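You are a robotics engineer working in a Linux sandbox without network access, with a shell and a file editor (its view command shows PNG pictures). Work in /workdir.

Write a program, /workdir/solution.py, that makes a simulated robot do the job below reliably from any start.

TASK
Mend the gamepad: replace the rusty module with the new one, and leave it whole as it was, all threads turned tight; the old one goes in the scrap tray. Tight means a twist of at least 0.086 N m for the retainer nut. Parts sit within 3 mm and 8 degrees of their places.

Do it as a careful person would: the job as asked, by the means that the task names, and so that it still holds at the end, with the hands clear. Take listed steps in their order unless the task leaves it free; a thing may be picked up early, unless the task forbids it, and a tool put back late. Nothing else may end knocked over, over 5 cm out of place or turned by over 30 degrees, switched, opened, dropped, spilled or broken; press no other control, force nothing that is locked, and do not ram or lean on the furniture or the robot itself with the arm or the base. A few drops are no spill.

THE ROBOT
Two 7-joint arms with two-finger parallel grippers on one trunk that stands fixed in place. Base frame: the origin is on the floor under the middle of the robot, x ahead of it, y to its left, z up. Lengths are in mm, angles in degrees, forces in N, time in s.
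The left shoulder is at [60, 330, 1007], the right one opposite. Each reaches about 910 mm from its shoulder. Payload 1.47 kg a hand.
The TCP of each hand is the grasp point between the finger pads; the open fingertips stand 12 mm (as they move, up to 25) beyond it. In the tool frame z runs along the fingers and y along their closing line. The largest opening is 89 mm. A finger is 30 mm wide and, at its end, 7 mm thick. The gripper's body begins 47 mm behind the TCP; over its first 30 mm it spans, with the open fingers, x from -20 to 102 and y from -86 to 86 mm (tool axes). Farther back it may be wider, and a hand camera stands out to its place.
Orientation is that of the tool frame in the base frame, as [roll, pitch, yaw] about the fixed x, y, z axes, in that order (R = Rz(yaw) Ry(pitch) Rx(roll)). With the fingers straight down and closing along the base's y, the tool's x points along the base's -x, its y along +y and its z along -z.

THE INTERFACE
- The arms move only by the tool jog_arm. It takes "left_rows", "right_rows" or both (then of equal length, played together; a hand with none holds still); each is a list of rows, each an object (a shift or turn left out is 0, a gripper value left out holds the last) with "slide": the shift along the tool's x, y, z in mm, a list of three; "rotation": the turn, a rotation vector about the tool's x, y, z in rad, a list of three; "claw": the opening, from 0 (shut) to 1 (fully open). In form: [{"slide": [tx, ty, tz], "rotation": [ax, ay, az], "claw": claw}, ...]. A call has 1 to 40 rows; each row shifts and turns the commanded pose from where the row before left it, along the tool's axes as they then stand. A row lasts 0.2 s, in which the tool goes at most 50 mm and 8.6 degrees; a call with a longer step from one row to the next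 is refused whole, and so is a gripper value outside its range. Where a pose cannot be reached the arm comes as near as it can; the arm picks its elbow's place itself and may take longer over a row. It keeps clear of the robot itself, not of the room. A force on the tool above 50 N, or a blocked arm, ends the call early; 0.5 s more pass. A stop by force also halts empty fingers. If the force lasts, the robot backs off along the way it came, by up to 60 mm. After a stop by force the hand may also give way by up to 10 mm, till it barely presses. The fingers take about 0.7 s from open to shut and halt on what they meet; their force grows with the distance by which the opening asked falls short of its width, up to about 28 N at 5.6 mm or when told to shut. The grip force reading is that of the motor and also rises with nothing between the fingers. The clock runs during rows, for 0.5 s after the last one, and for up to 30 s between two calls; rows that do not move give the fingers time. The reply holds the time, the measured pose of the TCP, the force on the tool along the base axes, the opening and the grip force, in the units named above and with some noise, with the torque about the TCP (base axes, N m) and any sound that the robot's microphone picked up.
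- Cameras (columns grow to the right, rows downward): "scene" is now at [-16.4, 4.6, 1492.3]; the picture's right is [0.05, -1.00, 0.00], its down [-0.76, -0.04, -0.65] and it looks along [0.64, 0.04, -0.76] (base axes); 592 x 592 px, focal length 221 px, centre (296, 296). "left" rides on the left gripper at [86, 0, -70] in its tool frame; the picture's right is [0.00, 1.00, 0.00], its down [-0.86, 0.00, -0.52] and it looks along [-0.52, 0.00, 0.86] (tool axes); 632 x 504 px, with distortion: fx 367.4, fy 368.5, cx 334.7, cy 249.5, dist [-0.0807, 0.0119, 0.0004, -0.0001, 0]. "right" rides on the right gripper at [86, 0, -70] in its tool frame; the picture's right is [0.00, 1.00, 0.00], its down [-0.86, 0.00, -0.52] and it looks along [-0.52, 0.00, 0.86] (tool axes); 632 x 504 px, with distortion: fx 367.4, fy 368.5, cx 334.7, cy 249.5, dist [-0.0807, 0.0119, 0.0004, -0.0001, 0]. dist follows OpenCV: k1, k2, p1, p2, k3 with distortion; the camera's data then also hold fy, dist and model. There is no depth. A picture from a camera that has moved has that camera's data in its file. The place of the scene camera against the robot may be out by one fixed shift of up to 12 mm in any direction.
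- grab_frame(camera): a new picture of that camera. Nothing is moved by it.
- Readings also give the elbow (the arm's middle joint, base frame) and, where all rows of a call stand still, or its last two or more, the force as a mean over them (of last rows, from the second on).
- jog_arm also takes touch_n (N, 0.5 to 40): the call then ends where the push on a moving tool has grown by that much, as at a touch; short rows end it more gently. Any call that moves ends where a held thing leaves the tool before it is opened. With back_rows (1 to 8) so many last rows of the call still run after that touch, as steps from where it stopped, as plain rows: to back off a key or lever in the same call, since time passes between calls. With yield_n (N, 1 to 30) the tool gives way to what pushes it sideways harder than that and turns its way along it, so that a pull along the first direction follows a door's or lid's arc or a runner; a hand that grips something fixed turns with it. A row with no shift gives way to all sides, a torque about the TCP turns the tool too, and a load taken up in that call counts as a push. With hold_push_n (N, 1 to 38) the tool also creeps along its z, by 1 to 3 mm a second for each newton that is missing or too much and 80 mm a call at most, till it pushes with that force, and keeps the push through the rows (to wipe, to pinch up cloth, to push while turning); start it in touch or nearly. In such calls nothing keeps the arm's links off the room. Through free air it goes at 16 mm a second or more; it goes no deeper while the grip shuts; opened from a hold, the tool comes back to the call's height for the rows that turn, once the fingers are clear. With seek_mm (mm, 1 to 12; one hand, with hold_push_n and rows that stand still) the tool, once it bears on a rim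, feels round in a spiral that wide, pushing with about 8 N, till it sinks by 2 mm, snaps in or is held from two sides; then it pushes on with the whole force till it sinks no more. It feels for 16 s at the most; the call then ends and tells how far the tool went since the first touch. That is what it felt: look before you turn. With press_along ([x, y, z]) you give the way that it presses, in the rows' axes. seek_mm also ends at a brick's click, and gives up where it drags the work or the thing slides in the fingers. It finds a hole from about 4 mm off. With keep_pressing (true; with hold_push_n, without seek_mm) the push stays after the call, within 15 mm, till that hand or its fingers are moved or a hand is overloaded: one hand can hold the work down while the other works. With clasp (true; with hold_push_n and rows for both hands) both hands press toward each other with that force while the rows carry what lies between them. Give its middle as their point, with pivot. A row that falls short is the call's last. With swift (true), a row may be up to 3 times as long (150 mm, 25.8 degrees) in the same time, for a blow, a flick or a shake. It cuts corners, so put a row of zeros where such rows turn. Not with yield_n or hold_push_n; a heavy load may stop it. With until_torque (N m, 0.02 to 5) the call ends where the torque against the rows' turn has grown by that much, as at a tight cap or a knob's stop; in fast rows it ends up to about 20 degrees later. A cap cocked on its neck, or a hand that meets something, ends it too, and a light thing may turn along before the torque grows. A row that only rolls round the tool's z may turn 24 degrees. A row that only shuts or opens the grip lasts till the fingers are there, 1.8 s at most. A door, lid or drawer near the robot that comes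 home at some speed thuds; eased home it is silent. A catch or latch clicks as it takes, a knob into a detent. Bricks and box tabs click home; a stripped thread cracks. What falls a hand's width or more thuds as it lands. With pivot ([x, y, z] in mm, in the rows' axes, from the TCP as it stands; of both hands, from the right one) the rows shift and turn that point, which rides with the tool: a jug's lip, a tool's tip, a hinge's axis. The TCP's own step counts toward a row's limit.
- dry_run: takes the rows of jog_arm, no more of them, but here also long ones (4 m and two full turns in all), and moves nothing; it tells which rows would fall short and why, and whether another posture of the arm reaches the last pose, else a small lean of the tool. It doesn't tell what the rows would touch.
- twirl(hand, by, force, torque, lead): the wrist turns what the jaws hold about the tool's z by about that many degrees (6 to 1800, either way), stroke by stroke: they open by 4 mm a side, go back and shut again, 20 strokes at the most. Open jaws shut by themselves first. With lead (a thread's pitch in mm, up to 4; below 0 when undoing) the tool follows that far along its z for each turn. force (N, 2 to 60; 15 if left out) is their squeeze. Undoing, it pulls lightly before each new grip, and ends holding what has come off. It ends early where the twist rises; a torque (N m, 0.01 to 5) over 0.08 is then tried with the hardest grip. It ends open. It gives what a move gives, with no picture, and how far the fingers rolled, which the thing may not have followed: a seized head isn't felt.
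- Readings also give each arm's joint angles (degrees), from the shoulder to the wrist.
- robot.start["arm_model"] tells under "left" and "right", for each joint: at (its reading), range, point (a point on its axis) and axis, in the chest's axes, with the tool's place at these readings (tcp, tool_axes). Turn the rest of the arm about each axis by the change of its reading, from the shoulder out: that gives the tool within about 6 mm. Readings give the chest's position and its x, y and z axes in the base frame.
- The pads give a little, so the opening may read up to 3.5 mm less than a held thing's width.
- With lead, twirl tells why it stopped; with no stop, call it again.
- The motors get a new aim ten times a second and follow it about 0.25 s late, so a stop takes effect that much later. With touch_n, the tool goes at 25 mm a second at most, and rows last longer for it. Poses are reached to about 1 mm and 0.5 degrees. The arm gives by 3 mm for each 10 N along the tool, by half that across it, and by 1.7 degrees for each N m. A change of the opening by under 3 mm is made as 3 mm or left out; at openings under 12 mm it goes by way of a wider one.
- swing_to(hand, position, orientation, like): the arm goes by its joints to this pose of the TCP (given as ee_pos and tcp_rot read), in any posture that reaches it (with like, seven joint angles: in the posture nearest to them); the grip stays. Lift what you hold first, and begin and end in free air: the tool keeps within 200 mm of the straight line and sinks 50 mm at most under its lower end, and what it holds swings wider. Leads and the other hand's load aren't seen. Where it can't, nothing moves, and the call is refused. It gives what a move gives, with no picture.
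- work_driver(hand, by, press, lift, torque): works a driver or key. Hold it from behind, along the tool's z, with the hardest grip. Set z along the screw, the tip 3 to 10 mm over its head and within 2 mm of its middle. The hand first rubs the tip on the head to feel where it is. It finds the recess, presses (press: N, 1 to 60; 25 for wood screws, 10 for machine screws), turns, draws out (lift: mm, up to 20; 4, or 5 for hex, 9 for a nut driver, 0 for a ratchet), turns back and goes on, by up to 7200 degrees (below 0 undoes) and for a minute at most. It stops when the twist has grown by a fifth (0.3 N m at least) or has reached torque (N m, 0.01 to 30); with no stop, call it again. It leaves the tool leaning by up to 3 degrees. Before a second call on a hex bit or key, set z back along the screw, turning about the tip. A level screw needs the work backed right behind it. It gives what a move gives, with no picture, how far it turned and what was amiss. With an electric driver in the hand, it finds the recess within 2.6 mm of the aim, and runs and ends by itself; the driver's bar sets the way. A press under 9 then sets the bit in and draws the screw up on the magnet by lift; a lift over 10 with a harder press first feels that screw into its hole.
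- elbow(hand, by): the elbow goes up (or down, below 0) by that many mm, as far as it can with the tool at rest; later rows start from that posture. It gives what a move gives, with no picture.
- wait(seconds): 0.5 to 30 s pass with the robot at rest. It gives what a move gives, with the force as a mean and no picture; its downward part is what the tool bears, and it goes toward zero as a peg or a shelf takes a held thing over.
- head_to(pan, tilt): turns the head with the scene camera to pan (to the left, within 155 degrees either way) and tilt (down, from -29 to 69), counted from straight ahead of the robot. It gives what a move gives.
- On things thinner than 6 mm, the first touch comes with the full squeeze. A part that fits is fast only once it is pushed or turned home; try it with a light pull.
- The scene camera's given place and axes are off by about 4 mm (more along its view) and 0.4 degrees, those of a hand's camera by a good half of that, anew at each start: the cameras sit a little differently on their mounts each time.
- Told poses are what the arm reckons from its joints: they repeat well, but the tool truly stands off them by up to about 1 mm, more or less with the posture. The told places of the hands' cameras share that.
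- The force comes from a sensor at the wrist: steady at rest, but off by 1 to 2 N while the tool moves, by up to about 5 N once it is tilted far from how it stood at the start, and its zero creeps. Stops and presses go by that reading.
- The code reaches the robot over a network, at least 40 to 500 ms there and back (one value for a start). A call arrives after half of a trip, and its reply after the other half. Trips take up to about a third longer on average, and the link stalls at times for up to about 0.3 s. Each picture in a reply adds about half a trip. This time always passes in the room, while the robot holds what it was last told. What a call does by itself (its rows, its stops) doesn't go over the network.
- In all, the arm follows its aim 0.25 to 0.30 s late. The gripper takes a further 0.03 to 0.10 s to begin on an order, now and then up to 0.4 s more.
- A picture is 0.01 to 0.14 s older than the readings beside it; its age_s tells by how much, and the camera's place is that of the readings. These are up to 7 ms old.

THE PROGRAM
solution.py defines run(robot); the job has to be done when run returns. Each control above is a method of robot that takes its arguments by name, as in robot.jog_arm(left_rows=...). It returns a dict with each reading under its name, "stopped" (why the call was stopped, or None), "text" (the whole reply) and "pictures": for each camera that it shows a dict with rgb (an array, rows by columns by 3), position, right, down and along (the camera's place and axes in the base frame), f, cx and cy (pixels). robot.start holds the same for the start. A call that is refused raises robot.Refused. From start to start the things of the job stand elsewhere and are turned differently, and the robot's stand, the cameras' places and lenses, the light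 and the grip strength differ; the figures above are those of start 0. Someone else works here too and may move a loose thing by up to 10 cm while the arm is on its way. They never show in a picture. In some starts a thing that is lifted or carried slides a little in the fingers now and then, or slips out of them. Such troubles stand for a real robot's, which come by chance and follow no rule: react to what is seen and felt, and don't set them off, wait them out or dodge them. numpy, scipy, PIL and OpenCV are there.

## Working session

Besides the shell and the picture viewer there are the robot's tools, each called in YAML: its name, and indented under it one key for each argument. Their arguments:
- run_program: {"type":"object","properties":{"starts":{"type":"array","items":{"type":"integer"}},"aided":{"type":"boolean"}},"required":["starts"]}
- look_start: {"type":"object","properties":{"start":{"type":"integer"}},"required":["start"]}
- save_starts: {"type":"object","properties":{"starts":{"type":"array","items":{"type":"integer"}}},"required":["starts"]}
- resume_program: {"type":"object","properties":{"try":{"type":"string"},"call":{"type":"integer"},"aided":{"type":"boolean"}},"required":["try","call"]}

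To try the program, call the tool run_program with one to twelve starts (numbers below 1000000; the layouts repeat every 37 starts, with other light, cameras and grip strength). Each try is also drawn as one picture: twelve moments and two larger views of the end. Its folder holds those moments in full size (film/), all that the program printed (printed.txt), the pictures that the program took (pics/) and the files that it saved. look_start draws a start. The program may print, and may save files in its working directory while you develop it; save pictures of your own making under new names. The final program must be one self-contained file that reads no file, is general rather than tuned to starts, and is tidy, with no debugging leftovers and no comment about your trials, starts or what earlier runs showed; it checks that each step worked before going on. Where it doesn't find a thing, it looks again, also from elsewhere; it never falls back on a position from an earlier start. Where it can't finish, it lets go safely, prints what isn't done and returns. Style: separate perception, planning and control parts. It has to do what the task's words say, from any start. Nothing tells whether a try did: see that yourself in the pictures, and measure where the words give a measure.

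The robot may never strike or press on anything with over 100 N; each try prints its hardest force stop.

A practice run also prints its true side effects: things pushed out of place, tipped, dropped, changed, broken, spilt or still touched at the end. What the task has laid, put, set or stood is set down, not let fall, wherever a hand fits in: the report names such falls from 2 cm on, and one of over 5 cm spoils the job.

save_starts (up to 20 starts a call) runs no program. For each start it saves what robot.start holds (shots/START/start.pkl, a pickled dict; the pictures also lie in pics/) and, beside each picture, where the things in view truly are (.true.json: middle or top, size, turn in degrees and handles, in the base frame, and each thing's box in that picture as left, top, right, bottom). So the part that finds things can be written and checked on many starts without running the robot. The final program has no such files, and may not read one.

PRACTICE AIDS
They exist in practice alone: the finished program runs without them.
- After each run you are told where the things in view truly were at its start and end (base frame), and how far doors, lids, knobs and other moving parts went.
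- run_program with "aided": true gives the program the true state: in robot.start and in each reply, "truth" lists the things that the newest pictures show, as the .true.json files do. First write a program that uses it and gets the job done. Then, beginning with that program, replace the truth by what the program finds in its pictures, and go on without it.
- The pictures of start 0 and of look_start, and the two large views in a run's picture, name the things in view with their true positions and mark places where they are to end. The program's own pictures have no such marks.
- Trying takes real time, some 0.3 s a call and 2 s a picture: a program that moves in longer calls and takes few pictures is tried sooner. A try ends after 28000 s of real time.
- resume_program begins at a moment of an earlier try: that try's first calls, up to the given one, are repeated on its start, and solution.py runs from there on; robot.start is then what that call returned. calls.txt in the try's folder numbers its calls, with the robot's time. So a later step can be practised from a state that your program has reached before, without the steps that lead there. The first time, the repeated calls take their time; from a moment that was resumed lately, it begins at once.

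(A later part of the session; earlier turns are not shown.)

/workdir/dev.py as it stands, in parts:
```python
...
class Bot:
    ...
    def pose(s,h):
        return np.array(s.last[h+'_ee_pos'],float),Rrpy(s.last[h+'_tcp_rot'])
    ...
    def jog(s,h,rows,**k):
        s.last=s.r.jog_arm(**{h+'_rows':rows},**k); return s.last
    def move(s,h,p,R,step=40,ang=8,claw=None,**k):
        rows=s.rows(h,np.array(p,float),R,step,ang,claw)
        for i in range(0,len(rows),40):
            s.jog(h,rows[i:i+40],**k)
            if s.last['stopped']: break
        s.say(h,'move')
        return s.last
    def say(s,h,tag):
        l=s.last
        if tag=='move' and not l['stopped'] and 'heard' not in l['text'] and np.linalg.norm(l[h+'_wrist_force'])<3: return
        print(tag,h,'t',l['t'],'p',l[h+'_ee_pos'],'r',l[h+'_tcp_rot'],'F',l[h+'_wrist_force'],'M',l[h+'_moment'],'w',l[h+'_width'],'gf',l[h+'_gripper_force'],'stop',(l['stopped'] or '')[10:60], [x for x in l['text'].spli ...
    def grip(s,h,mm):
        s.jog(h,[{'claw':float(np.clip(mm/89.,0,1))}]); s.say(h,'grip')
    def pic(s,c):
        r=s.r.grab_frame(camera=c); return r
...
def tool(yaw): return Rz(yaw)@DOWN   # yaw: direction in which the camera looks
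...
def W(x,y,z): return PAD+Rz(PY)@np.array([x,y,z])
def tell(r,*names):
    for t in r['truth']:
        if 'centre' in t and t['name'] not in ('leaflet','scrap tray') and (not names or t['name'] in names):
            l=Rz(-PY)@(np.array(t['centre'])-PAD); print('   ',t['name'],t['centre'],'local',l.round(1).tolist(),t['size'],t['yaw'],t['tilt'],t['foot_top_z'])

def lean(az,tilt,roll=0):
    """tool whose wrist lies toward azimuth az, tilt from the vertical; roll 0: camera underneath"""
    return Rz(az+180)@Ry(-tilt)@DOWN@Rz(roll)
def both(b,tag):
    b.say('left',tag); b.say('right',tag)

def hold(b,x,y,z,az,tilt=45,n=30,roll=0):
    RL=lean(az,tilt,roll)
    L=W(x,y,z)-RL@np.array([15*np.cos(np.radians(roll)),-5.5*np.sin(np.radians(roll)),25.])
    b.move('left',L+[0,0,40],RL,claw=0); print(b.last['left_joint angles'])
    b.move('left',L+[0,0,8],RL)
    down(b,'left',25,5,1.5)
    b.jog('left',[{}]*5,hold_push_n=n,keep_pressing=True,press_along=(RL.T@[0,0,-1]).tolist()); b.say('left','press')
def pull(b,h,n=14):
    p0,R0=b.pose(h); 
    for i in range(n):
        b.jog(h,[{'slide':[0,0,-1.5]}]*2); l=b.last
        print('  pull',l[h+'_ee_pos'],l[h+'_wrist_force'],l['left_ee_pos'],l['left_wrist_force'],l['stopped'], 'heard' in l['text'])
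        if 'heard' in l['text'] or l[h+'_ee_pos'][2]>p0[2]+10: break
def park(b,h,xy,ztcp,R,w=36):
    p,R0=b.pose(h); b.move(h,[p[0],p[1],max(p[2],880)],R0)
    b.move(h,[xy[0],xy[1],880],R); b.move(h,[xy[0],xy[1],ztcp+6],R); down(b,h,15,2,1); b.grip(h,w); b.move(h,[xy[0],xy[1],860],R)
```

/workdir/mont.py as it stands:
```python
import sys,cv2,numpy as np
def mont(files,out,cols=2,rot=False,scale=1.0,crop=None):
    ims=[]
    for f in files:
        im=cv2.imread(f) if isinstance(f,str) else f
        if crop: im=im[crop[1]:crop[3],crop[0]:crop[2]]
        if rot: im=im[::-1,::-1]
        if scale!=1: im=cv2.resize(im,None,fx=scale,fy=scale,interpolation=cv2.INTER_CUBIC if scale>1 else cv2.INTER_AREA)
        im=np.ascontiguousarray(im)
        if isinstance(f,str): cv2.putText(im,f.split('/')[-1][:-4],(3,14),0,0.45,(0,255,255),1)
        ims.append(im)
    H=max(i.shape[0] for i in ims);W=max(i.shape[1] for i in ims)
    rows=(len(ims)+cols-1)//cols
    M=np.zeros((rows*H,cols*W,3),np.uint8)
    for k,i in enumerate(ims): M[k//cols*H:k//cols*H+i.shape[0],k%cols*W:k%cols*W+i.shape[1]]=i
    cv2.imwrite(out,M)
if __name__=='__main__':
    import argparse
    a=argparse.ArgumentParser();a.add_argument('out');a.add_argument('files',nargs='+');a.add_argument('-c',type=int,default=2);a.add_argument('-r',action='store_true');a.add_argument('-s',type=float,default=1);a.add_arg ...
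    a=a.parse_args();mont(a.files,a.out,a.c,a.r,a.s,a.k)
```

```bash
cd /workdir; grep -v "^   " runs/010_start0/printed.txt | cut -c1-150 | head -48;  P=runs/010_start0/pics; python3 mont.py v/a.png $(ls $P/0*_right.png | sed -n 2,6p) -c 3 -r; cat runs/010_start0/calls.txt | tail -14 | tr '\n' ';'
```

```text
[60.1, 28.9, -31.0, 110.5, -131.3, 4.7, -116.3]
down left t 8.7 p [579.2, -0.8, 807.5] r [130.1, -0.1, 75.1] F [-0.6, -0.3, 0.3] M [0.02, -0.07, 0.08] w 0.0 gf 22.6 stop  row 8 (left hand): the forc
press left t 10.4 p [579.1, -0.7, 807.1] r [129.2, 0.3, 75.2] F [-13.2, 7.9, 29.6] M [0.16, 0.07, 0.1] w 0.0 gf 22.8 stop  []
move right t 22.4 p [625.7, -20.1, 821.8] r [179.7, -0.5, -58.5] F [1.2, -2.7, -0.8] M [-0.11, 0.02, -0.04] w 28.9 gf 0.1 stop  []
grip right t 23.8 p [626.3, -18.7, 822.6] r [-179.9, -0.3, -58.6] F [3.7, -1.0, 0.4] M [-0.06, 0.0, -0.02] w 18.9 gf 28.3 stop  []
  pull [626.3, -18.7, 822.6] [6.7, 0.8, -4.4] [579.7, -1.0, 807.0] [-12.1, 6.9, 29.0] None False
  pull [626.3, -19.1, 822.6] [8.8, 1.1, -8.6] [579.8, -1.2, 807.0] [-11.9, 6.6, 29.0] None False
  pull [626.0, -21.0, 822.4] [9.1, -0.6, -12.5] [580.3, -2.0, 806.7] [-11.4, 6.0, 29.0] None False
  pull [625.7, -21.7, 822.9] [8.0, -1.8, -15.2] [580.3, -2.3, 806.8] [-11.3, 5.6, 29.2] None False
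  pull [624.7, -18.9, 836.6] [-0.4, 0.3, 0.1] [580.4, -2.7, 806.7] [-11.1, 5.0, 29.7] None True
down right t 36.7 p [663.9, -172.5, 777.1] r [179.9, -0.1, -57.9] F [-0.9, -0.4, 1.6] M [0.01, 0.03, 0.01] w 18.9 gf 27.6 stop  row 8 (right hand): th
grip right t 37.9 p [663.8, -172.4, 776.9] r [180.0, -0.1, -57.9] F [0.1, 0.0, 0.4] M [0.0, 0.01, 0.0] w 35.5 gf 0.0 stop  []
move right t 43.0 p [630.0, 14.1, 816.5] r [179.7, 0.5, -58.0] F [1.2, 0.7, 4.9] M [-0.11, 0.26, -0.01] w 31.4 gf 0.2 stop  []
grip right t 44.4 p [628.6, 13.0, 816.3] r [179.2, 0.4, -58.2] F [-2.0, -1.1, 6.8] M [-0.28, 0.57, -0.16] w 23.3 gf 27.5 stop  []
  pull [628.7, 12.8, 816.4] [-6.6, -1.7, 5.0] [580.8, -3.1, 806.5] [-10.8, 6.0, 31.7] None False
  pull [628.8, 12.7, 816.5] [-4.8, -1.3, 0.8] [580.8, -3.1, 806.6] [-10.9, 6.4, 32.1] None False
  pull [628.8, 13.2, 820.6] [-3.3, -2.8, -0.3] [581.1, -2.9, 806.6] [-9.5, 4.7, 29.9] None True
down right t 54.5 p [705.7, -145.2, 770.1] r [-180.0, 0.0, -58.0] F [0.3, 0.0, 1.6] M [0.0, -0.03, 0.0] w 23.3 gf 28.3 stop  row 6 (right hand): the f
grip right t 55.7 p [705.7, -145.1, 769.8] r [-180.0, 0.0, -58.0] F [0.1, -0.1, 0.3] M [0.01, 0.03, 0.0] w 35.9 gf 0.1 stop  []
[70.9, 41.9, -46.6, 103.4, -87.4, -2.9, -146.7]
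down left t 63.0 p [617.8, -40.4, 807.8] r [130.1, 0.2, 79.8] F [-0.5, -0.1, 0.4] M [0.02, -0.08, 0.06] w 0.0 gf 22.6 stop  row 8 (left hand): the for
press left t 64.7 p [617.7, -40.3, 807.1] r [129.2, 0.6, 79.9] F [-14.2, 7.4, 30.7] M [0.12, 0.06, 0.05] w 0.0 gf 22.7 stop  []
grip right t 69.0 p [655.2, -72.1, 820.6] r [179.5, -0.1, -58.2] F [-9.5, -4.8, 3.8] M [-0.05, 0.12, -0.02] w 18.9 gf 27.6 stop  []
  pull [655.5, -72.2, 820.6] [-7.3, -3.7, -0.4] [618.5, -40.6, 807.3] [-11.5, 6.0, 29.6] None False
  pull [655.6, -72.2, 820.6] [-2.3, -2.5, -5.7] [618.6, -40.7, 807.3] [-11.6, 6.1, 29.8] None False
  pull [655.7, -72.2, 820.6] [-0.7, -2.4, -12.0] [618.7, -40.5, 807.2] [-11.5, 5.9, 29.9] None False
  pull [656.6, -72.1, 820.6] [2.3, -1.7, -18.5] [619.5, -41.0, 807.2] [-10.4, 5.3, 29.6] None False
  pull [658.5, -70.0, 836.1] [0.1, 0.1, 0.2] [619.9, -41.0, 807.2] [-8.8, 4.6, 28.5] None True
down right t 81.3 p [685.4, -206.2, 774.0] r [180.0, -0.1, -58.0] F [-0.9, -0.4, 1.6] M [-0.01, 0.0, 0.0] w 18.9 gf 27.6 stop  row 9 (right hand): the
grip right t 82.5 p [685.3, -206.9, 774.0] r [-179.9, -0.1, -58.0] F [-0.1, 0.1, 0.0] M [-0.01, -0.02, 0.0] w 35.5 gf 0.1 stop  []
grip right t 94.3 p [648.8, -39.0, 789.4] r [-180.0, 0.1, -58.0] F [0.2, 0.4, 0.2] M [-0.06, 0.03, 0.01] w 59.2 gf 28.0 stop  []
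  pull [648.4, -39.0, 791.1] [0.3, 0.2, -3.2] [501.3, 79.0, 957.0] [-0.7, -0.5, -0.1] None False
  pull [648.8, -38.9, 794.4] [-0.2, 0.1, -2.9] [501.3, 79.0, 957.0] [-0.7, -0.5, -0.3] None False
  pull [648.8, -39.1, 798.3] [-0.1, 0.1, -2.9] [501.3, 79.0, 957.0] [-0.5, -0.4, -0.1] None False
  pull [648.8, -38.8, 801.4] [-0.2, -0.2, -3.0] [501.3, 79.0, 957.0] [-0.9, -0.5, -0.1] None False
54 81.3 s jog_arm;55 82.5 s jog_arm;56 83.8 s jog_arm;57 84.7 s jog_arm;58 86.9 s jog_arm;59 89.4 s jog_arm;60 89.6 s grab_frame;61 92.6 s jog_arm;62 94.3 s jog_arm;63 95.5 s jog_arm;64 96.7 s jog_arm;65 97.8 s jog_arm;66 99.0 s jog_arm;67 99.1 s grab_frame;
```

View /workdir/v/a.png

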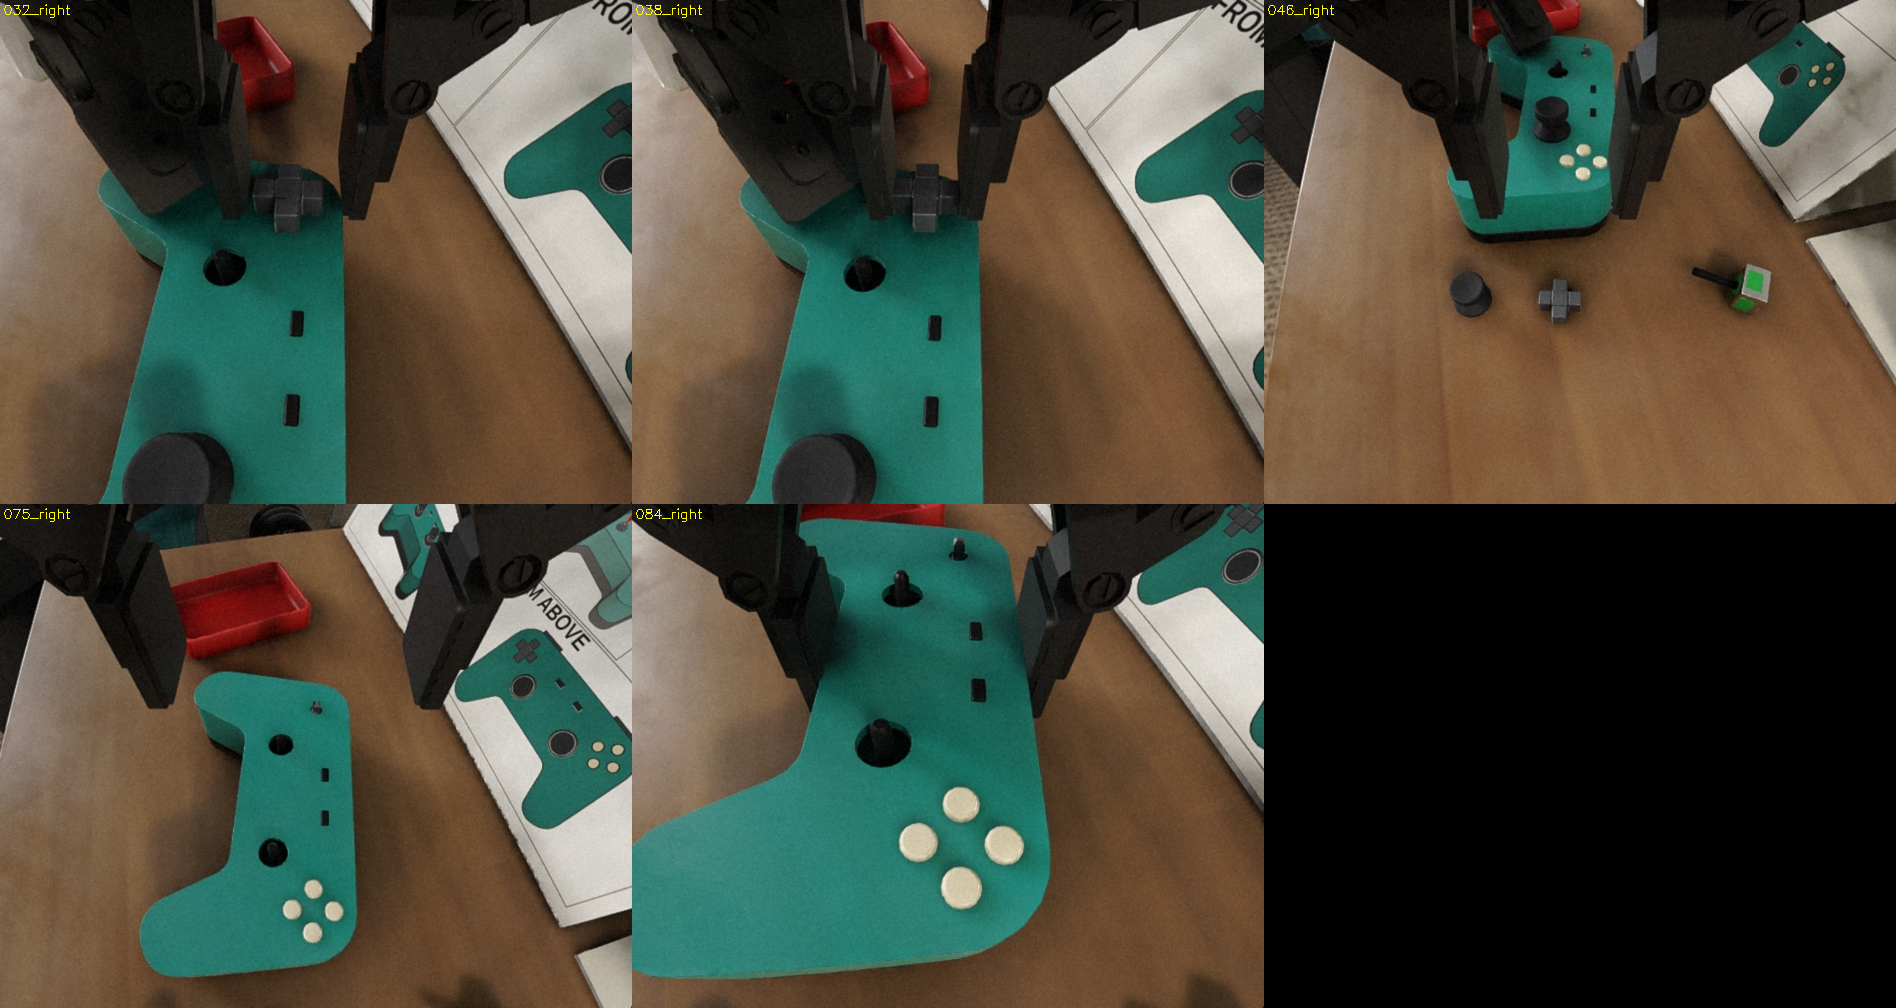

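```bash
cd /workdir; cat > solution.py <<'E'
import sys; sys.path.insert(0,'/workdir')
import dev
from dev import *
def run(robot):
    b=Bot(robot); h='right'
    b.last=robot.wait(seconds=.5)
    dev.PAD=np.array([636.2,-54,0.]); dev.PY=-60
    R=tool(dev.PY-180)
    b.move(h,W(60,18,900),R,claw=.85)
    RL=lean(150,48,0)
    L=W(-30+4,9,787.5)-RL@np.array([15,0,25.])
    b.move('left',L+[-40,20,60],RL,claw=.25); b.move('left',L+[0,0,25],RL); b.pic(h)
    b.move('left',L,RL,step=8);  b.move('left',L,RL,step=8); b.say('left','at'); b.pic('left')
    b.grip('left',0)
    b.move(h,W(8,18,880),R,claw=.85); b.pic(h)
    b.move(h,W(8,18,790),R,step=15); b.grip(h,0); b.pic(h); pull(b,h,12);  tell(b.pic(h))
E
```

```text
(no output)
```

resume_program:
  try: "010_start0"
  call: 60
  aided: true

```text
start 0: the program ran to its end; ended at 117 s after 23 calls; force stops 0; side effects: gp shell is still touched; gp worn is still touched; picture: runs/011_start0/film.png
truly, at the start (base frame, mm): gamepad body middle [634.0, -49.0, 766.0], turned -58.0 degrees; module middle [783.0, -92.0, 750.0], turned -171.0 degrees; top shell middle [634.0, -49.0, 770.0], turned -58.0 degrees; direction cross middle [629.0, 13.0, 791.0], turned -58.0 degrees; thumb cap middle [626.0, -19.0, 795.0], turned -58.0 degrees; thumb cap middle [658.0, -70.0, 795.0], turned -58.0 degrees; scrap tray top [503.0, 95.0, 744.0], turned -124.0 degrees; scrap tray middle [503.0, 95.0, 751.0], turned -124.0 degrees; leaflet middle [727.0, 197.0, 873.0], turned -45.0 degrees
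truly, at the end (base frame, mm): gamepad body middle [635.0, -58.0, 776.0], turned -60.0 degrees; retainer bar middle [643.0, -53.0, 779.0], turned -60.0 degrees; module middle [783.0, -92.0, 750.0], turned -171.0 degrees; module middle [658.0, -79.0, 784.0], turned -60.0 degrees; top shell middle [635.0, -58.0, 782.0], turned -60.0 degrees; direction cross middle [708.0, -149.0, 745.0], turned -60.0 degrees; thumb cap middle [664.0, -173.0, 748.0], turned -57.0 degrees; rusty module middle [627.0, -27.0, 782.0], turned -60.0 degrees; scrap tray top [503.0, 95.0, 744.0], turned -124.0 degrees; scrap tray middle [503.0, 95.0, 751.0], turned -124.0 degrees; leaflet middle [727.0, 197.0, 873.0], turned -45.0 degrees; leaflet middle [1037.0, -108.0, 873.0], turned 135.0 degrees
at left t 98.9 p [624.0, -22.3, 815.3] r [-179.8, 48.1, 150.5] F [-1.0, -0.6, -0.1] M [0.04, -0.08, 0.11] w 21.8 gf 0.1 stop  []
grip left t 100.3 p [624.0, -21.9, 815.2] r [180.0, 48.1, 150.5] F [0.2, 1.1, 0.2] M [0.05, -0.08, 0.11] w 4.8 gf 25.7 stop  []
grip right t 106.7 p [655.7, -52.6, 790.1] r [-180.0, 0.1, -60.3] F [0.2, -1.4, 2.0] M [-0.02, 0.24, 0.02] w 58.5 gf 27.2 stop  []
  pull [655.3, -52.5, 790.2] [-0.3, -2.3, -1.6] [623.6, -21.8, 814.9] [-0.5, 2.4, 1.0] None False
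  pull [655.1, -53.1, 790.7] [0.3, -2.8, -4.9] [623.3, -22.3, 815.5] [-1.4, 2.3, 2.0] None False
  pull [654.5, -54.0, 792.9] [2.0, -2.7, -7.7] [623.1, -22.8, 817.4] [-3.0, 2.4, 4.9] None False
  pull [654.6, -54.0, 794.2] [2.6, -2.7, -9.0] [623.2, -23.1, 818.7] [-3.2, 2.7, 6.5] None False
  pull [654.3, -55.1, 796.2] [3.2, -3.1, -11.4] [622.8, -23.9, 820.4] [-3.9, 2.8, 8.3] None False
  pull [654.7, -54.9, 797.8] [3.2, -3.3, -12.7] [623.3, -23.5, 821.5] [-4.0, 2.9, 9.8] None False
  pull [654.8, -55.2, 799.7] [3.9, -3.9, -14.4] [623.5, -23.4, 822.8] [-4.4, 3.8, 11.7] None False
  pull [654.8, -55.0, 802.8] [4.4, -3.6, -14.9] [623.5, -23.5, 823.1] [-4.6, 3.1, 12.3] None True
    gamepad body [635.0, -58.0, 776.0] local [2.9, -3.0, 776.0] [166.0, 94.0, 52.0] -60.0 2 [747.0, 805.0]
    retainer bar [643.0, -53.0, 779.0] local [2.5, 6.4, 779.0] [82.0, 18.0, 4.0] -60.0 2 [776.0, 782.0]
    module [783.0, -92.0, 750.0] local [106.3, 108.1, 750.0] [20.0, 20.0, 40.0] -171.0 90 [740.0, 760.0]
    module [658.0, -79.0, 784.0] local [32.6, 6.4, 784.0] [20.0, 20.0, 40.0] -60.0 2 [764.0, 804.0]
    top shell [635.0, -57.0, 782.0] local [2.0, -2.5, 782.0] [166.0, 94.0, 32.0] -60.0 3 [762.0, 803.0]
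    direction cross [708.0, -149.0, 745.0] local [118.2, 14.7, 745.0] [23.0, 23.0, 10.0] -60.0 0 [740.0, 750.0]
    thumb cap [664.0, -173.0, 748.0] local [117.0, -35.4, 748.0] [22.0, 22.0, 17.0] -57.0 0 [740.0, 757.0]
    rusty module [627.0, -27.0, 782.0] local [-28.0, 5.5, 782.0] [20.0, 20.0, 40.0] -60.0 2 [762.0, 803.0]
```

```bash
cd /workdir; cat > solution.py <<'E'
import sys; sys.path.insert(0,'/workdir')
import dev
from dev import *
def run(robot):
    b=Bot(robot); h='right'
    b.last=robot.wait(seconds=.5)
    dev.PAD=np.array([636.2,-54,0.]); dev.PY=-60
    R=tool(dev.PY-180)
    b.move(h,W(60,18,900),R,claw=.85)
    RL=lean(150,48,0)
    L=W(-30+4,9,789)-RL@np.array([15,0,25.])
    b.move('left',L+[-40,20,60],RL,claw=.25); b.move('left',L+[0,0,25],RL)
    b.move('left',L,RL,step=8);  b.move('left',L,RL,step=8); b.say('left','at')
    b.grip('left',0)
    d=np.array([-.866*.4,.5*.4,-1]); d/=np.linalg.norm(d)
    b.jog('left',[{}]*5,hold_push_n=25,keep_pressing=True,press_along=(RL.T@d).tolist()); b.say('left','press')
    b.move(h,W(0,18,880),R,claw=.85)
    b.move(h,W(0,18,790),R,step=15); b.grip(h,0); pull(b,h,12);  tell(b.pic(h))
    b.grip('left',20); p,_=b.pose('left'); b.move('left',p+[-20,10,40],RL); b.move('left',p+[-140,100,150],RL)
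    p,R=b.pose(h); b.move(h,p+[0,0,60],R,step=10); tell(b.pic(h))
    park(b,h,[800,-270],790-14,tool(-225),76)
    R=tool(dev.PY-180)
    b.move(h,W(0,9,880),R,claw=1); tell(b.pic(h))
    b.move(h,W(-20,9,830),R,claw=1); b.pic(h)
    b.move(h,W(0,20,830),tool(dev.PY-270)); b.pic(h)
    b.move(h,W(0,0,830),tool(dev.PY-180)); b.move(h,W(0,0,830),tool(dev.PY-90)); b.pic(h)
E
```

```text
(no output)
```

resume_program:
  try: "010_start0"
  call: 60
  aided: true

```text
start 0: the program ran to its end; ended at 144 s after 36 calls; force stops 0; side effects: none; picture: runs/012_start0/film.png
truly, at the start (base frame, mm): gamepad body middle [634.0, -49.0, 766.0], turned -58.0 degrees; module middle [783.0, -92.0, 750.0], turned -171.0 degrees; top shell middle [634.0, -49.0, 770.0], turned -58.0 degrees; direction cross middle [629.0, 13.0, 791.0], turned -58.0 degrees; thumb cap middle [626.0, -19.0, 795.0], turned -58.0 degrees; thumb cap middle [658.0, -70.0, 795.0], turned -58.0 degrees; scrap tray top [503.0, 95.0, 744.0], turned -124.0 degrees; scrap tray middle [503.0, 95.0, 751.0], turned -124.0 degrees; leaflet middle [727.0, 197.0, 873.0], turned -45.0 degrees
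truly, at the end (base frame, mm): gamepad body middle [634.0, -49.0, 766.0], turned -59.0 degrees; retainer bar middle [642.0, -44.0, 770.0], turned -59.0 degrees; module middle [783.0, -92.0, 750.0], turned -171.0 degrees; module middle [657.0, -69.0, 774.0], turned -59.0 degrees; retainer nut middle [642.0, -44.0, 777.0], turned -59.0 degrees; top shell middle [751.0, -256.0, 764.0], turned -49.0 degrees; direction cross middle [708.0, -149.0, 745.0], turned -60.0 degrees; thumb cap middle [664.0, -173.0, 748.0], turned -57.0 degrees; thumb cap middle [677.0, -210.0, 749.0], turned -90.0 degrees; rusty module middle [626.0, -18.0, 774.0], turned -59.0 degrees; scrap tray top [503.0, 95.0, 744.0], turned -124.0 degrees; scrap tray middle [503.0, 95.0, 751.0], turned -124.0 degrees; leaflet middle [727.0, 197.0, 873.0], turned -45.0 degrees; leaflet middle [1037.0, -108.0, 873.0], turned 135.0 degrees
0, -25.0, 774.0] local [-29.2, 7.4, 774.0] [20.0, 20.0, 40.0] -60.0 0 [754.0, 794.0]
grip left t 114.2 p [623.1, -20.9, 812.3] r [179.8, 50.2, 149.8] F [1.6, -1.2, 23.4] M [-0.06, -0.25, 0.07] w 18.1 gf 0.9 stop  []
    gamepad body [634.0, -49.0, 766.0] local [-5.4, 0.6, 766.0] [166.0, 94.0, 52.0] -59.0 0 [740.0, 792.0]
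    retainer bar [642.0, -44.0, 770.0] local [-5.8, 10.0, 770.0] [82.0, 18.0, 4.0] -59.0 0 [768.0, 772.0]
    module [783.0, -92.0, 750.0] local [106.3, 108.1, 750.0] [20.0, 20.0, 40.0] -171.0 90 [740.0, 760.0]
    module [657.0, -69.0, 774.0] local [23.4, 10.5, 774.0] [20.0, 20.0, 40.0] -59.0 0 [754.0, 794.0]
    top shell [638.0, -55.0, 842.0] local [1.8, 1.1, 842.0] [166.0, 94.0, 32.0] -60.0 2 [823.0, 861.0]
    direction cross [708.0, -149.0, 745.0] local [118.2, 14.7, 745.0] [23.0, 23.0, 10.0] -60.0 0 [740.0, 750.0]
    thumb cap [664.0, -173.0, 748.0] local [117.0, -35.4, 748.0] [22.0, 22.0, 17.0] -57.0 0 [740.0, 757.0]
    thumb cap [687.0, -209.0, 748.0] local [159.6, -33.5, 748.0] [22.0, 22.0, 17.0] -61.0 0 [740.0, 757.0]
    rusty module [626.0, -18.0, 774.0] local [-36.3, 9.2, 774.0] [20.0, 20.0, 40.0] -59.0 0 [754.0, 794.0]
down right t 127.9 p [773.5, -233.1, 832.6] r [-179.8, 0.0, -47.3] F [-0.1, 0.1, -0.2] M [-0.01, -0.03, 0.0] w 58.1 gf 27.6 stop  []
grip right t 129.1 p [773.5, -233.2, 832.7] r [-179.8, 0.0, -47.3] F [0.0, 0.4, 0.2] M [-0.06, -0.01, 0.0] w 75.8 gf 0.0 stop  []
    gamepad body [634.0, -49.0, 766.0] local [-5.4, 0.6, 766.0] [166.0, 94.0, 52.0] -59.0 0 [740.0, 792.0]
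    retainer bar [642.0, -44.0, 770.0] local [-5.8, 10.0, 770.0] [82.0, 18.0, 4.0] -59.0 0 [768.0, 772.0]
    module [783.0, -92.0, 750.0] local [106.3, 108.1, 750.0] [20.0, 20.0, 40.0] -171.0 90 [740.0, 760.0]
    module [657.0, -69.0, 774.0] local [23.4, 10.5, 774.0] [20.0, 20.0, 40.0] -59.0 0 [754.0, 794.0]
    retainer nut [642.0, -44.0, 777.0] local [-5.8, 10.0, 777.0] [17.0, 17.0, 10.0] -59.0 0 [772.0, 782.0]
    top shell [751.0, -256.0, 764.0] local [232.3, -1.6, 764.0] [166.0, 94.0, 32.0] -49.0 6 [739.0, 790.0]
    direction cross [708.0, -149.0, 745.0] local [118.2, 14.7, 745.0] [23.0, 23.0, 10.0] -60.0 0 [740.0, 750.0]
    thumb cap [664.0, -173.0, 748.0] local [117.0, -35.4, 748.0] [22.0, 22.0, 17.0] -57.0 0 [740.0, 757.0]
    thumb cap [677.0, -210.0, 749.0] local [155.5, -42.7, 749.0] [22.0, 22.0, 17.0] -90.0 0 [740.0, 757.0]
    rusty module [626.0, -18.0, 774.0] local [-36.3, 9.2, 774.0] [20.0, 20.0, 40.0] -59.0 0 [754.0, 794.0]
```

```bash
cd /workdir; grep -v "^   " runs/012_start0/printed.txt | cut -c1-150 | head -14;  P=runs/012_start0/pics; ls $P | grep png | tr '\n' ' '; python3 mont.py v/a.png $(ls $P/*_right.png | tail -4) -c 2 -r -s 1.4; cat runs/012_start0/calls.txt | tail -4 | tr '\n' ';'
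```

```text
at left t 99.3 p [623.8, -22.5, 816.4] r [-179.9, 48.0, 150.0] F [-1.0, -0.4, 0.0] M [0.02, -0.08, 0.11] w 21.8 gf 0.1 stop  []
grip left t 100.7 p [624.2, -22.3, 816.5] r [-179.9, 48.1, 150.0] F [-0.1, -0.1, 0.1] M [0.04, -0.06, 0.1] w 4.8 gf 25.5 stop  []
press left t 102.5 p [623.4, -22.0, 816.0] r [179.8, 50.0, 149.9] F [1.5, -1.2, 22.9] M [-0.04, -0.15, 0.09] w 4.8 gf 25.5 stop  []
grip right t 107.7 p [650.4, -44.6, 789.5] r [179.9, 0.4, -60.0] F [-3.8, -1.9, 1.8] M [0.01, 0.18, 0.03] w 58.1 gf 28.1 stop  []
  pull [650.4, -44.6, 789.5] [-2.1, -1.6, -3.7] [623.2, -21.8, 813.4] [2.4, -1.6, 24.4] None False
  pull [650.4, -44.5, 789.5] [-1.5, -1.7, -11.9] [623.2, -21.8, 813.4] [2.3, -1.2, 24.6] None False
  pull [650.3, -44.3, 789.8] [-0.7, -0.3, -18.1] [623.1, -21.6, 813.6] [1.7, -0.7, 25.4] None False
  pull [650.2, -44.5, 791.8] [-2.0, 1.1, -19.0] [622.9, -21.5, 813.4] [1.3, -0.8, 24.9] None True
grip left t 114.2 p [623.1, -20.9, 812.3] r [179.8, 50.2, 149.8] F [1.6, -1.2, 23.4] M [-0.06, -0.25, 0.07] w 18.1 gf 0.9 stop  []
down right t 127.9 p [773.5, -233.1, 832.6] r [-179.8, 0.0, -47.3] F [-0.1, 0.1, -0.2] M [-0.01, -0.03, 0.0] w 58.1 gf 27.6 stop  []
grip right t 129.1 p [773.5, -233.2, 832.7] r [-179.8, 0.0, -47.3] F [0.0, 0.4, 0.2] M [-0.06, -0.01, 0.0] w 75.8 gf 0.0 stop  []
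077_right.png 096_right.png 102_right.png 112_right.png 114_right.png 117_right.png 120_right.png 93 137.6 s grab_frame;94 140.9 s jog_arm;95 144.1 s jog_arm;96 144.3 s grab_frame;
```

View /workdir/v/a.png

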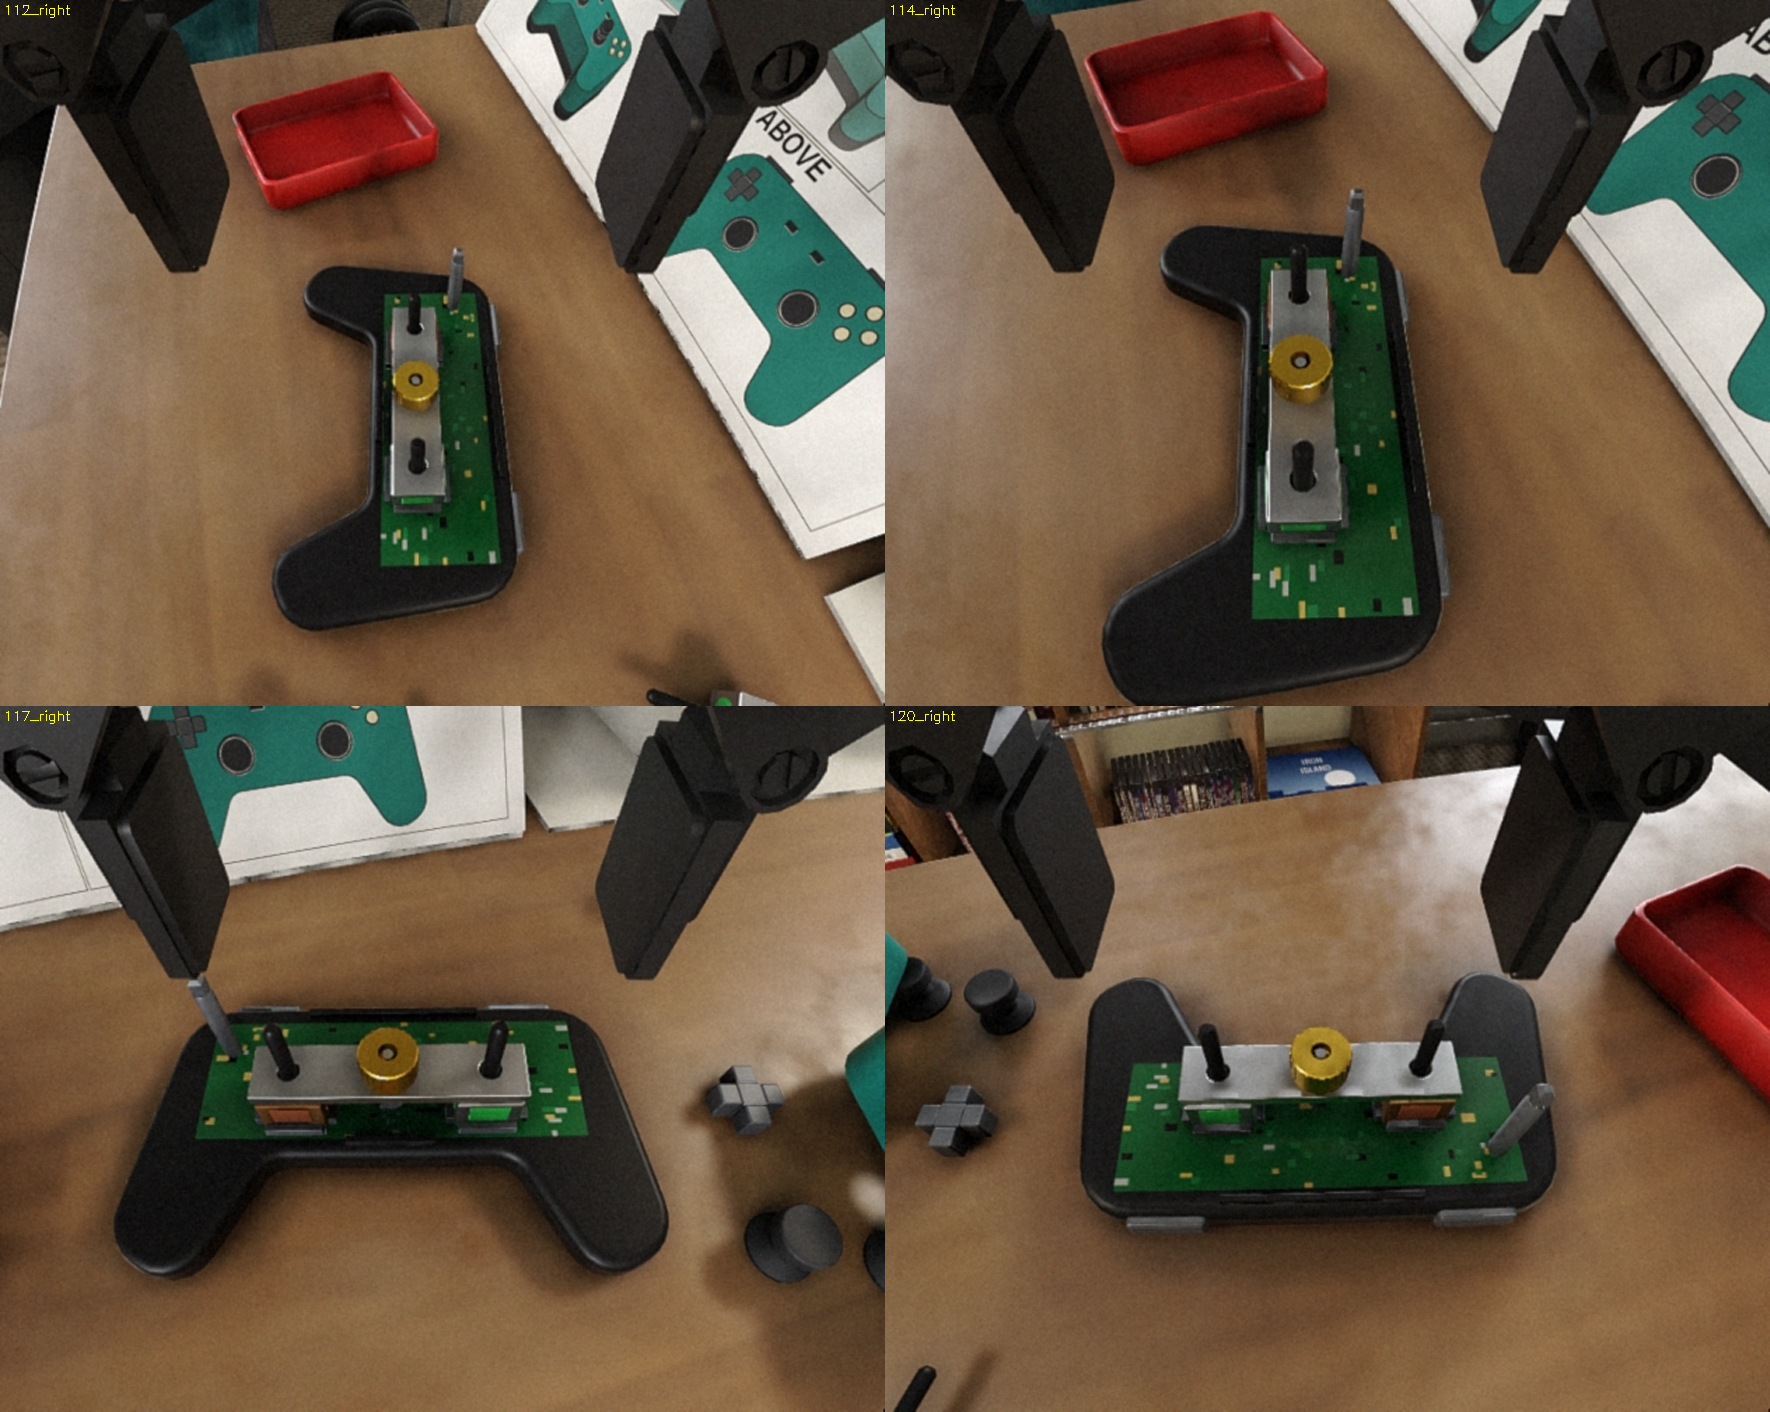

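```bash
cd /workdir; python3 - <<'E'
s=open('dev.py').read()
s=s.replace("b.jog('left',[{}]*5,hold_push_n=n,keep_pressing=True,press_along=(RL.T@[0,0,-1]).tolist())","b.jog('left',[{}]*5,hold_push_n=n,keep_pressing=True,press_along=(RL.T@np.array([-.33,.18,-.93])).tolist())")
open('dev.py','w').write(s)
E
cat > solution.py <<'E'
import sys; sys.path.insert(0,'/workdir')
import dev
from dev import *
def run(robot):
    b=Bot(robot); h='right'
    b.last=robot.wait(seconds=.5)
    dev.PAD=np.array([634.2,-49,0.]); dev.PY=-59
    R=tool(dev.PY-180)
    b.move(h,W(0,9,880),R,claw=.3)
    hold(b,-64,-28,754,160,50,n=20,roll=90)
    b.move(h,W(0,9,800.5),R,step=15); b.move(h,W(0,9,800.5),R,step=15); b.say(h,'at'); b.pic(h)
    for by in (-360,-1800):
        b.last=robot.twirl(hand=h,by=by,force=30,lead=-1.0); both(b,'twirl'); print(b.last['right_joint angles'])
        tell(b.pic(h),'retainer nut','gamepad body')
E
```

```text
(no output)
```

resume_program:
  try: "012_start0"
  call: 96
  aided: true

```text
start 0: the program ran to its end; ended at 212 s after 13 calls; force stops 0; side effects: gp nut is still touched; gp body is still touched; picture: runs/013_start0/film.png
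truly, at the start (base frame, mm): gamepad body middle [634.0, -49.0, 766.0], turned -58.0 degrees; module middle [783.0, -92.0, 750.0], turned -171.0 degrees; top shell middle [634.0, -49.0, 770.0], turned -58.0 degrees; direction cross middle [629.0, 13.0, 791.0], turned -58.0 degrees; thumb cap middle [626.0, -19.0, 795.0], turned -58.0 degrees; thumb cap middle [658.0, -70.0, 795.0], turned -58.0 degrees; scrap tray top [503.0, 95.0, 744.0], turned -124.0 degrees; scrap tray middle [503.0, 95.0, 751.0], turned -124.0 degrees; leaflet middle [727.0, 197.0, 873.0], turned -45.0 degrees
truly, at the end (base frame, mm): gamepad body middle [634.0, -50.0, 766.0], turned -59.0 degrees; retainer bar middle [641.0, -45.0, 771.0], turned -61.0 degrees; module middle [783.0, -92.0, 750.0], turned -171.0 degrees; module middle [656.0, -71.0, 774.0], turned -58.0 degrees; retainer nut middle [641.0, -45.0, 778.0], turned -159.0 degrees; top shell middle [751.0, -256.0, 764.0], turned -49.0 degrees; direction cross middle [708.0, -149.0, 745.0], turned -60.0 degrees; thumb cap middle [664.0, -173.0, 748.0], turned -57.0 degrees; thumb cap middle [677.0, -210.0, 749.0], turned -90.0 degrees; rusty module middle [626.0, -19.0, 775.0], turned -59.0 degrees; scrap tray top [503.0, 95.0, 744.0], turned -124.0 degrees; scrap tray middle [503.0, 95.0, 751.0], turned -124.0 degrees; leaflet middle [727.0, 197.0, 873.0], turned -45.0 degrees; leaflet middle [1037.0, -108.0, 873.0], turned 135.0 degrees
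[-2.5, 31.9, 37.7, 119.5, -130.7, 27.5, -144.1]
down left t 155.7 p [562.3, -2.9, 774.2] r [129.9, -0.1, 70.0] F [-0.8, -0.4, 0.4] M [0.04, -0.04, 0.1] w 0.0 gf 20.9 stop  row 9 (left hand): the force on the tool changed  []
press left t 157.4 p [561.8, -2.8, 773.8] r [128.4, -0.2, 70.0] F [-1.0, 0.9, 22.2] M [0.03, -0.12, 0.12] w 0.0 gf 20.7 stop  []
at right t 160.3 p [642.1, -44.1, 800.6] r [-180.0, -0.4, -59.3] F [0.2, 0.6, 0.3] M [-0.09, 0.03, -0.01] w 26.6 gf 0.0 stop  []
twirl left t 179.8 p [561.7, -3.3, 774.0] r [128.4, -0.1, 70.0] F [-1.0, 0.4, 22.0] M [0.0, -0.13, 0.11] w 0.0 gf 20.7 stop e off its thread and is still held ['heard: pop', 'fingers rolled: -260.0', 'strokes: 3', 'stopped: it has come off its thread and is still held']
twirl right t 179.8 p [642.2, -43.7, 801.8] r [-179.9, 0.0, 20.7] F [0.9, -0.1, 0.0] M [-0.04, 0.0, 0.02] w 16.6 gf 28.0 stop e off its thread and is still held ['heard: pop', 'fingers rolled: -260.0', 'strokes: 3', 'stopped: it has come off its thread and is still held']
[23.8, 45.5, 3.2, 78.4, -2.6, 56.2, 6.9]
    gamepad body [634.0, -49.0, 766.0] local [-0.1, -0.2, 766.0] [166.0, 94.0, 52.0] -59.0 0 [740.0, 793.0]
    retainer nut [642.0, -44.0, 778.0] local [-0.3, 9.3, 778.0] [17.0, 17.0, 10.0] -159.0 0 [773.0, 783.0]
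twirl left t 211.3 p [561.8, -3.7, 774.0] r [128.4, -0.1, 70.0] F [-0.7, -0.5, 21.5] M [0.01, -0.17, 0.13] w 0.0 gf 20.7 stop e off its thread and is still held ['fingers rolled: -360.0', 'strokes: 4', 'stopped: it has come off its thread and is still held']
twirl right t 211.3 p [641.8, -45.0, 802.2] r [-179.7, 0.4, 20.9] F [-1.3, 0.7, 0.1] M [-0.08, 0.0, 0.02] w 16.6 gf 27.7 stop e off its thread and is still held ['fingers rolled: -360.0', 'strokes: 4', 'stopped: it has come off its thread and is still held']
[23.4, 45.6, 3.6, 78.1, -2.7, 56.7, 6.6]
    gamepad body [634.0, -50.0, 766.0] local [0.8, -0.7, 766.0] [166.0, 94.0, 52.0] -59.0 0 [740.0, 793.0]
    retainer nut [641.0, -45.0, 778.0] local [0.1, 7.9, 778.0] [17.0, 17.0, 10.0] -159.0 0 [773.0, 783.0]
```

```bash
cd /workdir; tail -5 runs/013_start0/calls.txt; cat > solution.py <<'E'
import sys; sys.path.insert(0,'/workdir')
import dev
from dev import *
def run(robot):
    b=Bot(robot); h='right'
    b.last=robot.wait(seconds=.5)
    dev.PAD=np.array([634.2,-49,0.]); dev.PY=-59
    R=tool(dev.PY-180)
    pull(b,h,6); b.pic(h)
    park(b,h,W(20,-70,0),800.5-32,R,26)
    b.move(h,W(0,9,860),R,claw=.33); b.pic(h)
    b.move(h,W(0,9,790),R,step=15); b.move(h,W(0,9,790),R,step=15); b.grip(h,0); pull(b,h,6); 
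    p,_=b.pose(h); b.move(h,p+[0,0,40],R,step=8); tell(b.pic(h),'retainer bar','module','rusty module')
    park(b,h,W(10,85,0),790-28,R,28)
    b.move(h,W(-30,9,860),R,claw=.36); tell(b.pic(h),'retainer bar','module','rusty module')
    b.move(h,W(-30,9,785),R,step=15); b.move(h,W(-30,9,785),R,step=15); b.grip(h,0); pull(b,h,10); 
    p,_=b.pose(h); b.move(h,p+[0,0,40],R,step=8); tell(b.pic(h),'retainer bar','module','rusty module')
E
```

```text
105 160.5 s grab_frame
106 179.8 s twirl
107 179.9 s grab_frame
108 211.3 s twirl
109 211.5 s grab_frame
```

resume_program:
  try: "013_start0"
  call: 107
  aided: true

```text
start 0: the program ran to its end; ended at 237 s after 44 calls; force stops 1, the hardest at 77 N; side effects: gp scrap is still touched; picture: runs/014_start0/film.png
truly, at the start (base frame, mm): gamepad body middle [634.0, -49.0, 766.0], turned -58.0 degrees; module middle [783.0, -92.0, 750.0], turned -171.0 degrees; top shell middle [634.0, -49.0, 770.0], turned -58.0 degrees; direction cross middle [629.0, 13.0, 791.0], turned -58.0 degrees; thumb cap middle [626.0, -19.0, 795.0], turned -58.0 degrees; thumb cap middle [658.0, -70.0, 795.0], turned -58.0 degrees; scrap tray top [503.0, 95.0, 744.0], turned -124.0 degrees; scrap tray middle [503.0, 95.0, 751.0], turned -124.0 degrees; leaflet middle [727.0, 197.0, 873.0], turned -45.0 degrees
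truly, at the end (base frame, mm): gamepad body middle [706.0, -18.0, 766.0], turned -59.0 degrees; retainer bar middle [714.0, -13.0, 770.0], turned -59.0 degrees; module middle [783.0, -92.0, 750.0], turned -171.0 degrees; module middle [729.0, -39.0, 774.0], turned -59.0 degrees; retainer nut middle [714.0, -14.0, 778.0], turned -126.0 degrees; top shell middle [751.0, -256.0, 764.0], turned -49.0 degrees; direction cross middle [708.0, -149.0, 745.0], turned -60.0 degrees; thumb cap middle [664.0, -173.0, 748.0], turned -57.0 degrees; thumb cap middle [677.0, -210.0, 749.0], turned -90.0 degrees; rusty module middle [698.0, 12.0, 774.0], turned -59.0 degrees; scrap tray middle [502.0, 94.0, 751.0], turned -124.0 degrees; leaflet middle [727.0, 197.0, 873.0], turned -45.0 degrees; leaflet middle [1037.0, -108.0, 873.0], turned 135.0 degrees
 gf 27.9 stop  row 5 (right hand): the held thing left the tool; ['heard: snap']
    retainer bar [645.0, -44.0, 816.0] local [1.3, 11.8, 816.0] [82.0, 18.0, 4.0] -63.0 30 [793.0, 838.0]
    module [783.0, -92.0, 750.0] local [113.5, 105.4, 750.0] [20.0, 20.0, 40.0] -171.0 90 [740.0, 760.0]
    module [656.0, -66.0, 832.0] local [25.8, 9.9, 832.0] [20.0, 20.0, 40.0] -62.0 30 [808.0, 856.0]
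    rusty module [631.0, -19.0, 805.0] local [-27.4, 12.7, 805.0] [20.0, 20.0, 40.0] -62.0 30 [781.0, 829.0]
move right t 219.1 p [713.0, -14.0, 797.7] r [-179.4, -0.2, -58.9] F [-2.1, -0.2, 1.1] M [-0.04, 0.21, 0.01] w 15.5 gf 28.1 stop  row 3 (right hand): the force on the tool passed  ['stops so far: 1, the hardest at 77 N']
down right t 220.4 p [712.5, -14.8, 797.7] r [-179.3, -0.3, -59.0] F [0.1, -0.6, 0.0] M [0.01, 0.13, 0.03] w 15.5 gf 28.3 stop  row 3 (right hand): the force on the tool changed ['stops so far: 1, the hardest at 77 N']
grip right t 222.0 p [714.0, -13.6, 797.8] r [-179.3, -0.3, -58.9] F [-0.3, 0.2, 0.2] M [-0.03, -0.04, -0.01] w 28.1 gf 0.0 stop  ['stops so far: 1, the hardest at 77 N']
    retainer bar [714.0, -13.0, 770.0] local [10.2, 86.9, 770.0] [82.0, 18.0, 4.0] -59.0 0 [768.0, 772.0]
    module [783.0, -92.0, 750.0] local [113.5, 105.4, 750.0] [20.0, 20.0, 40.0] -171.0 90 [740.0, 760.0]
    module [729.0, -39.0, 774.0] local [40.3, 86.4, 774.0] [20.0, 20.0, 40.0] -59.0 0 [754.0, 794.0]
    rusty module [698.0, 12.0, 774.0] local [-19.4, 86.1, 774.0] [20.0, 20.0, 40.0] -59.0 0 [754.0, 794.0]
grip right t 230.3 p [627.3, -18.9, 786.1] r [180.0, 0.1, -59.0] F [0.0, 0.3, 0.0] M [-0.04, 0.0, 0.0] w 0.0 gf 22.5 stop  ['stops so far: 1, the hardest at 77 N']
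  pull [627.1, -19.0, 789.6] [0.0, 0.3, 0.3] [556.6, -1.2, 765.0] [-0.8, -0.7, 0.3] None False
  pull [627.0, -19.3, 792.1] [0.2, -0.2, 0.2] [556.6, -1.2, 765.0] [-0.8, -0.6, -0.1] None False
  pull [626.9, -19.2, 794.9] [0.0, 0.1, 0.1] [556.6, -1.2, 765.0] [-1.1, -0.4, -0.1] None False
  pull [626.8, -19.3, 797.8] [-0.1, 0.1, 0.3] [556.6, -1.2, 765.0] [-1.0, -0.4, -0.1] None False
    retainer bar [714.0, -13.0, 770.0] local [10.2, 86.9, 770.0] [82.0, 18.0, 4.0] -59.0 0 [768.0, 772.0]
    module [783.0, -92.0, 750.0] local [113.5, 105.4, 750.0] [20.0, 20.0, 40.0] -171.0 90 [740.0, 760.0]
    module [729.0, -39.0, 774.0] local [40.3, 86.4, 774.0] [20.0, 20.0, 40.0] -59.0 0 [754.0, 794.0]
    rusty module [698.0, 12.0, 774.0] local [-19.4, 86.1, 774.0] [20.0, 20.0, 40.0] -59.0 0 [754.0, 794.0]
```

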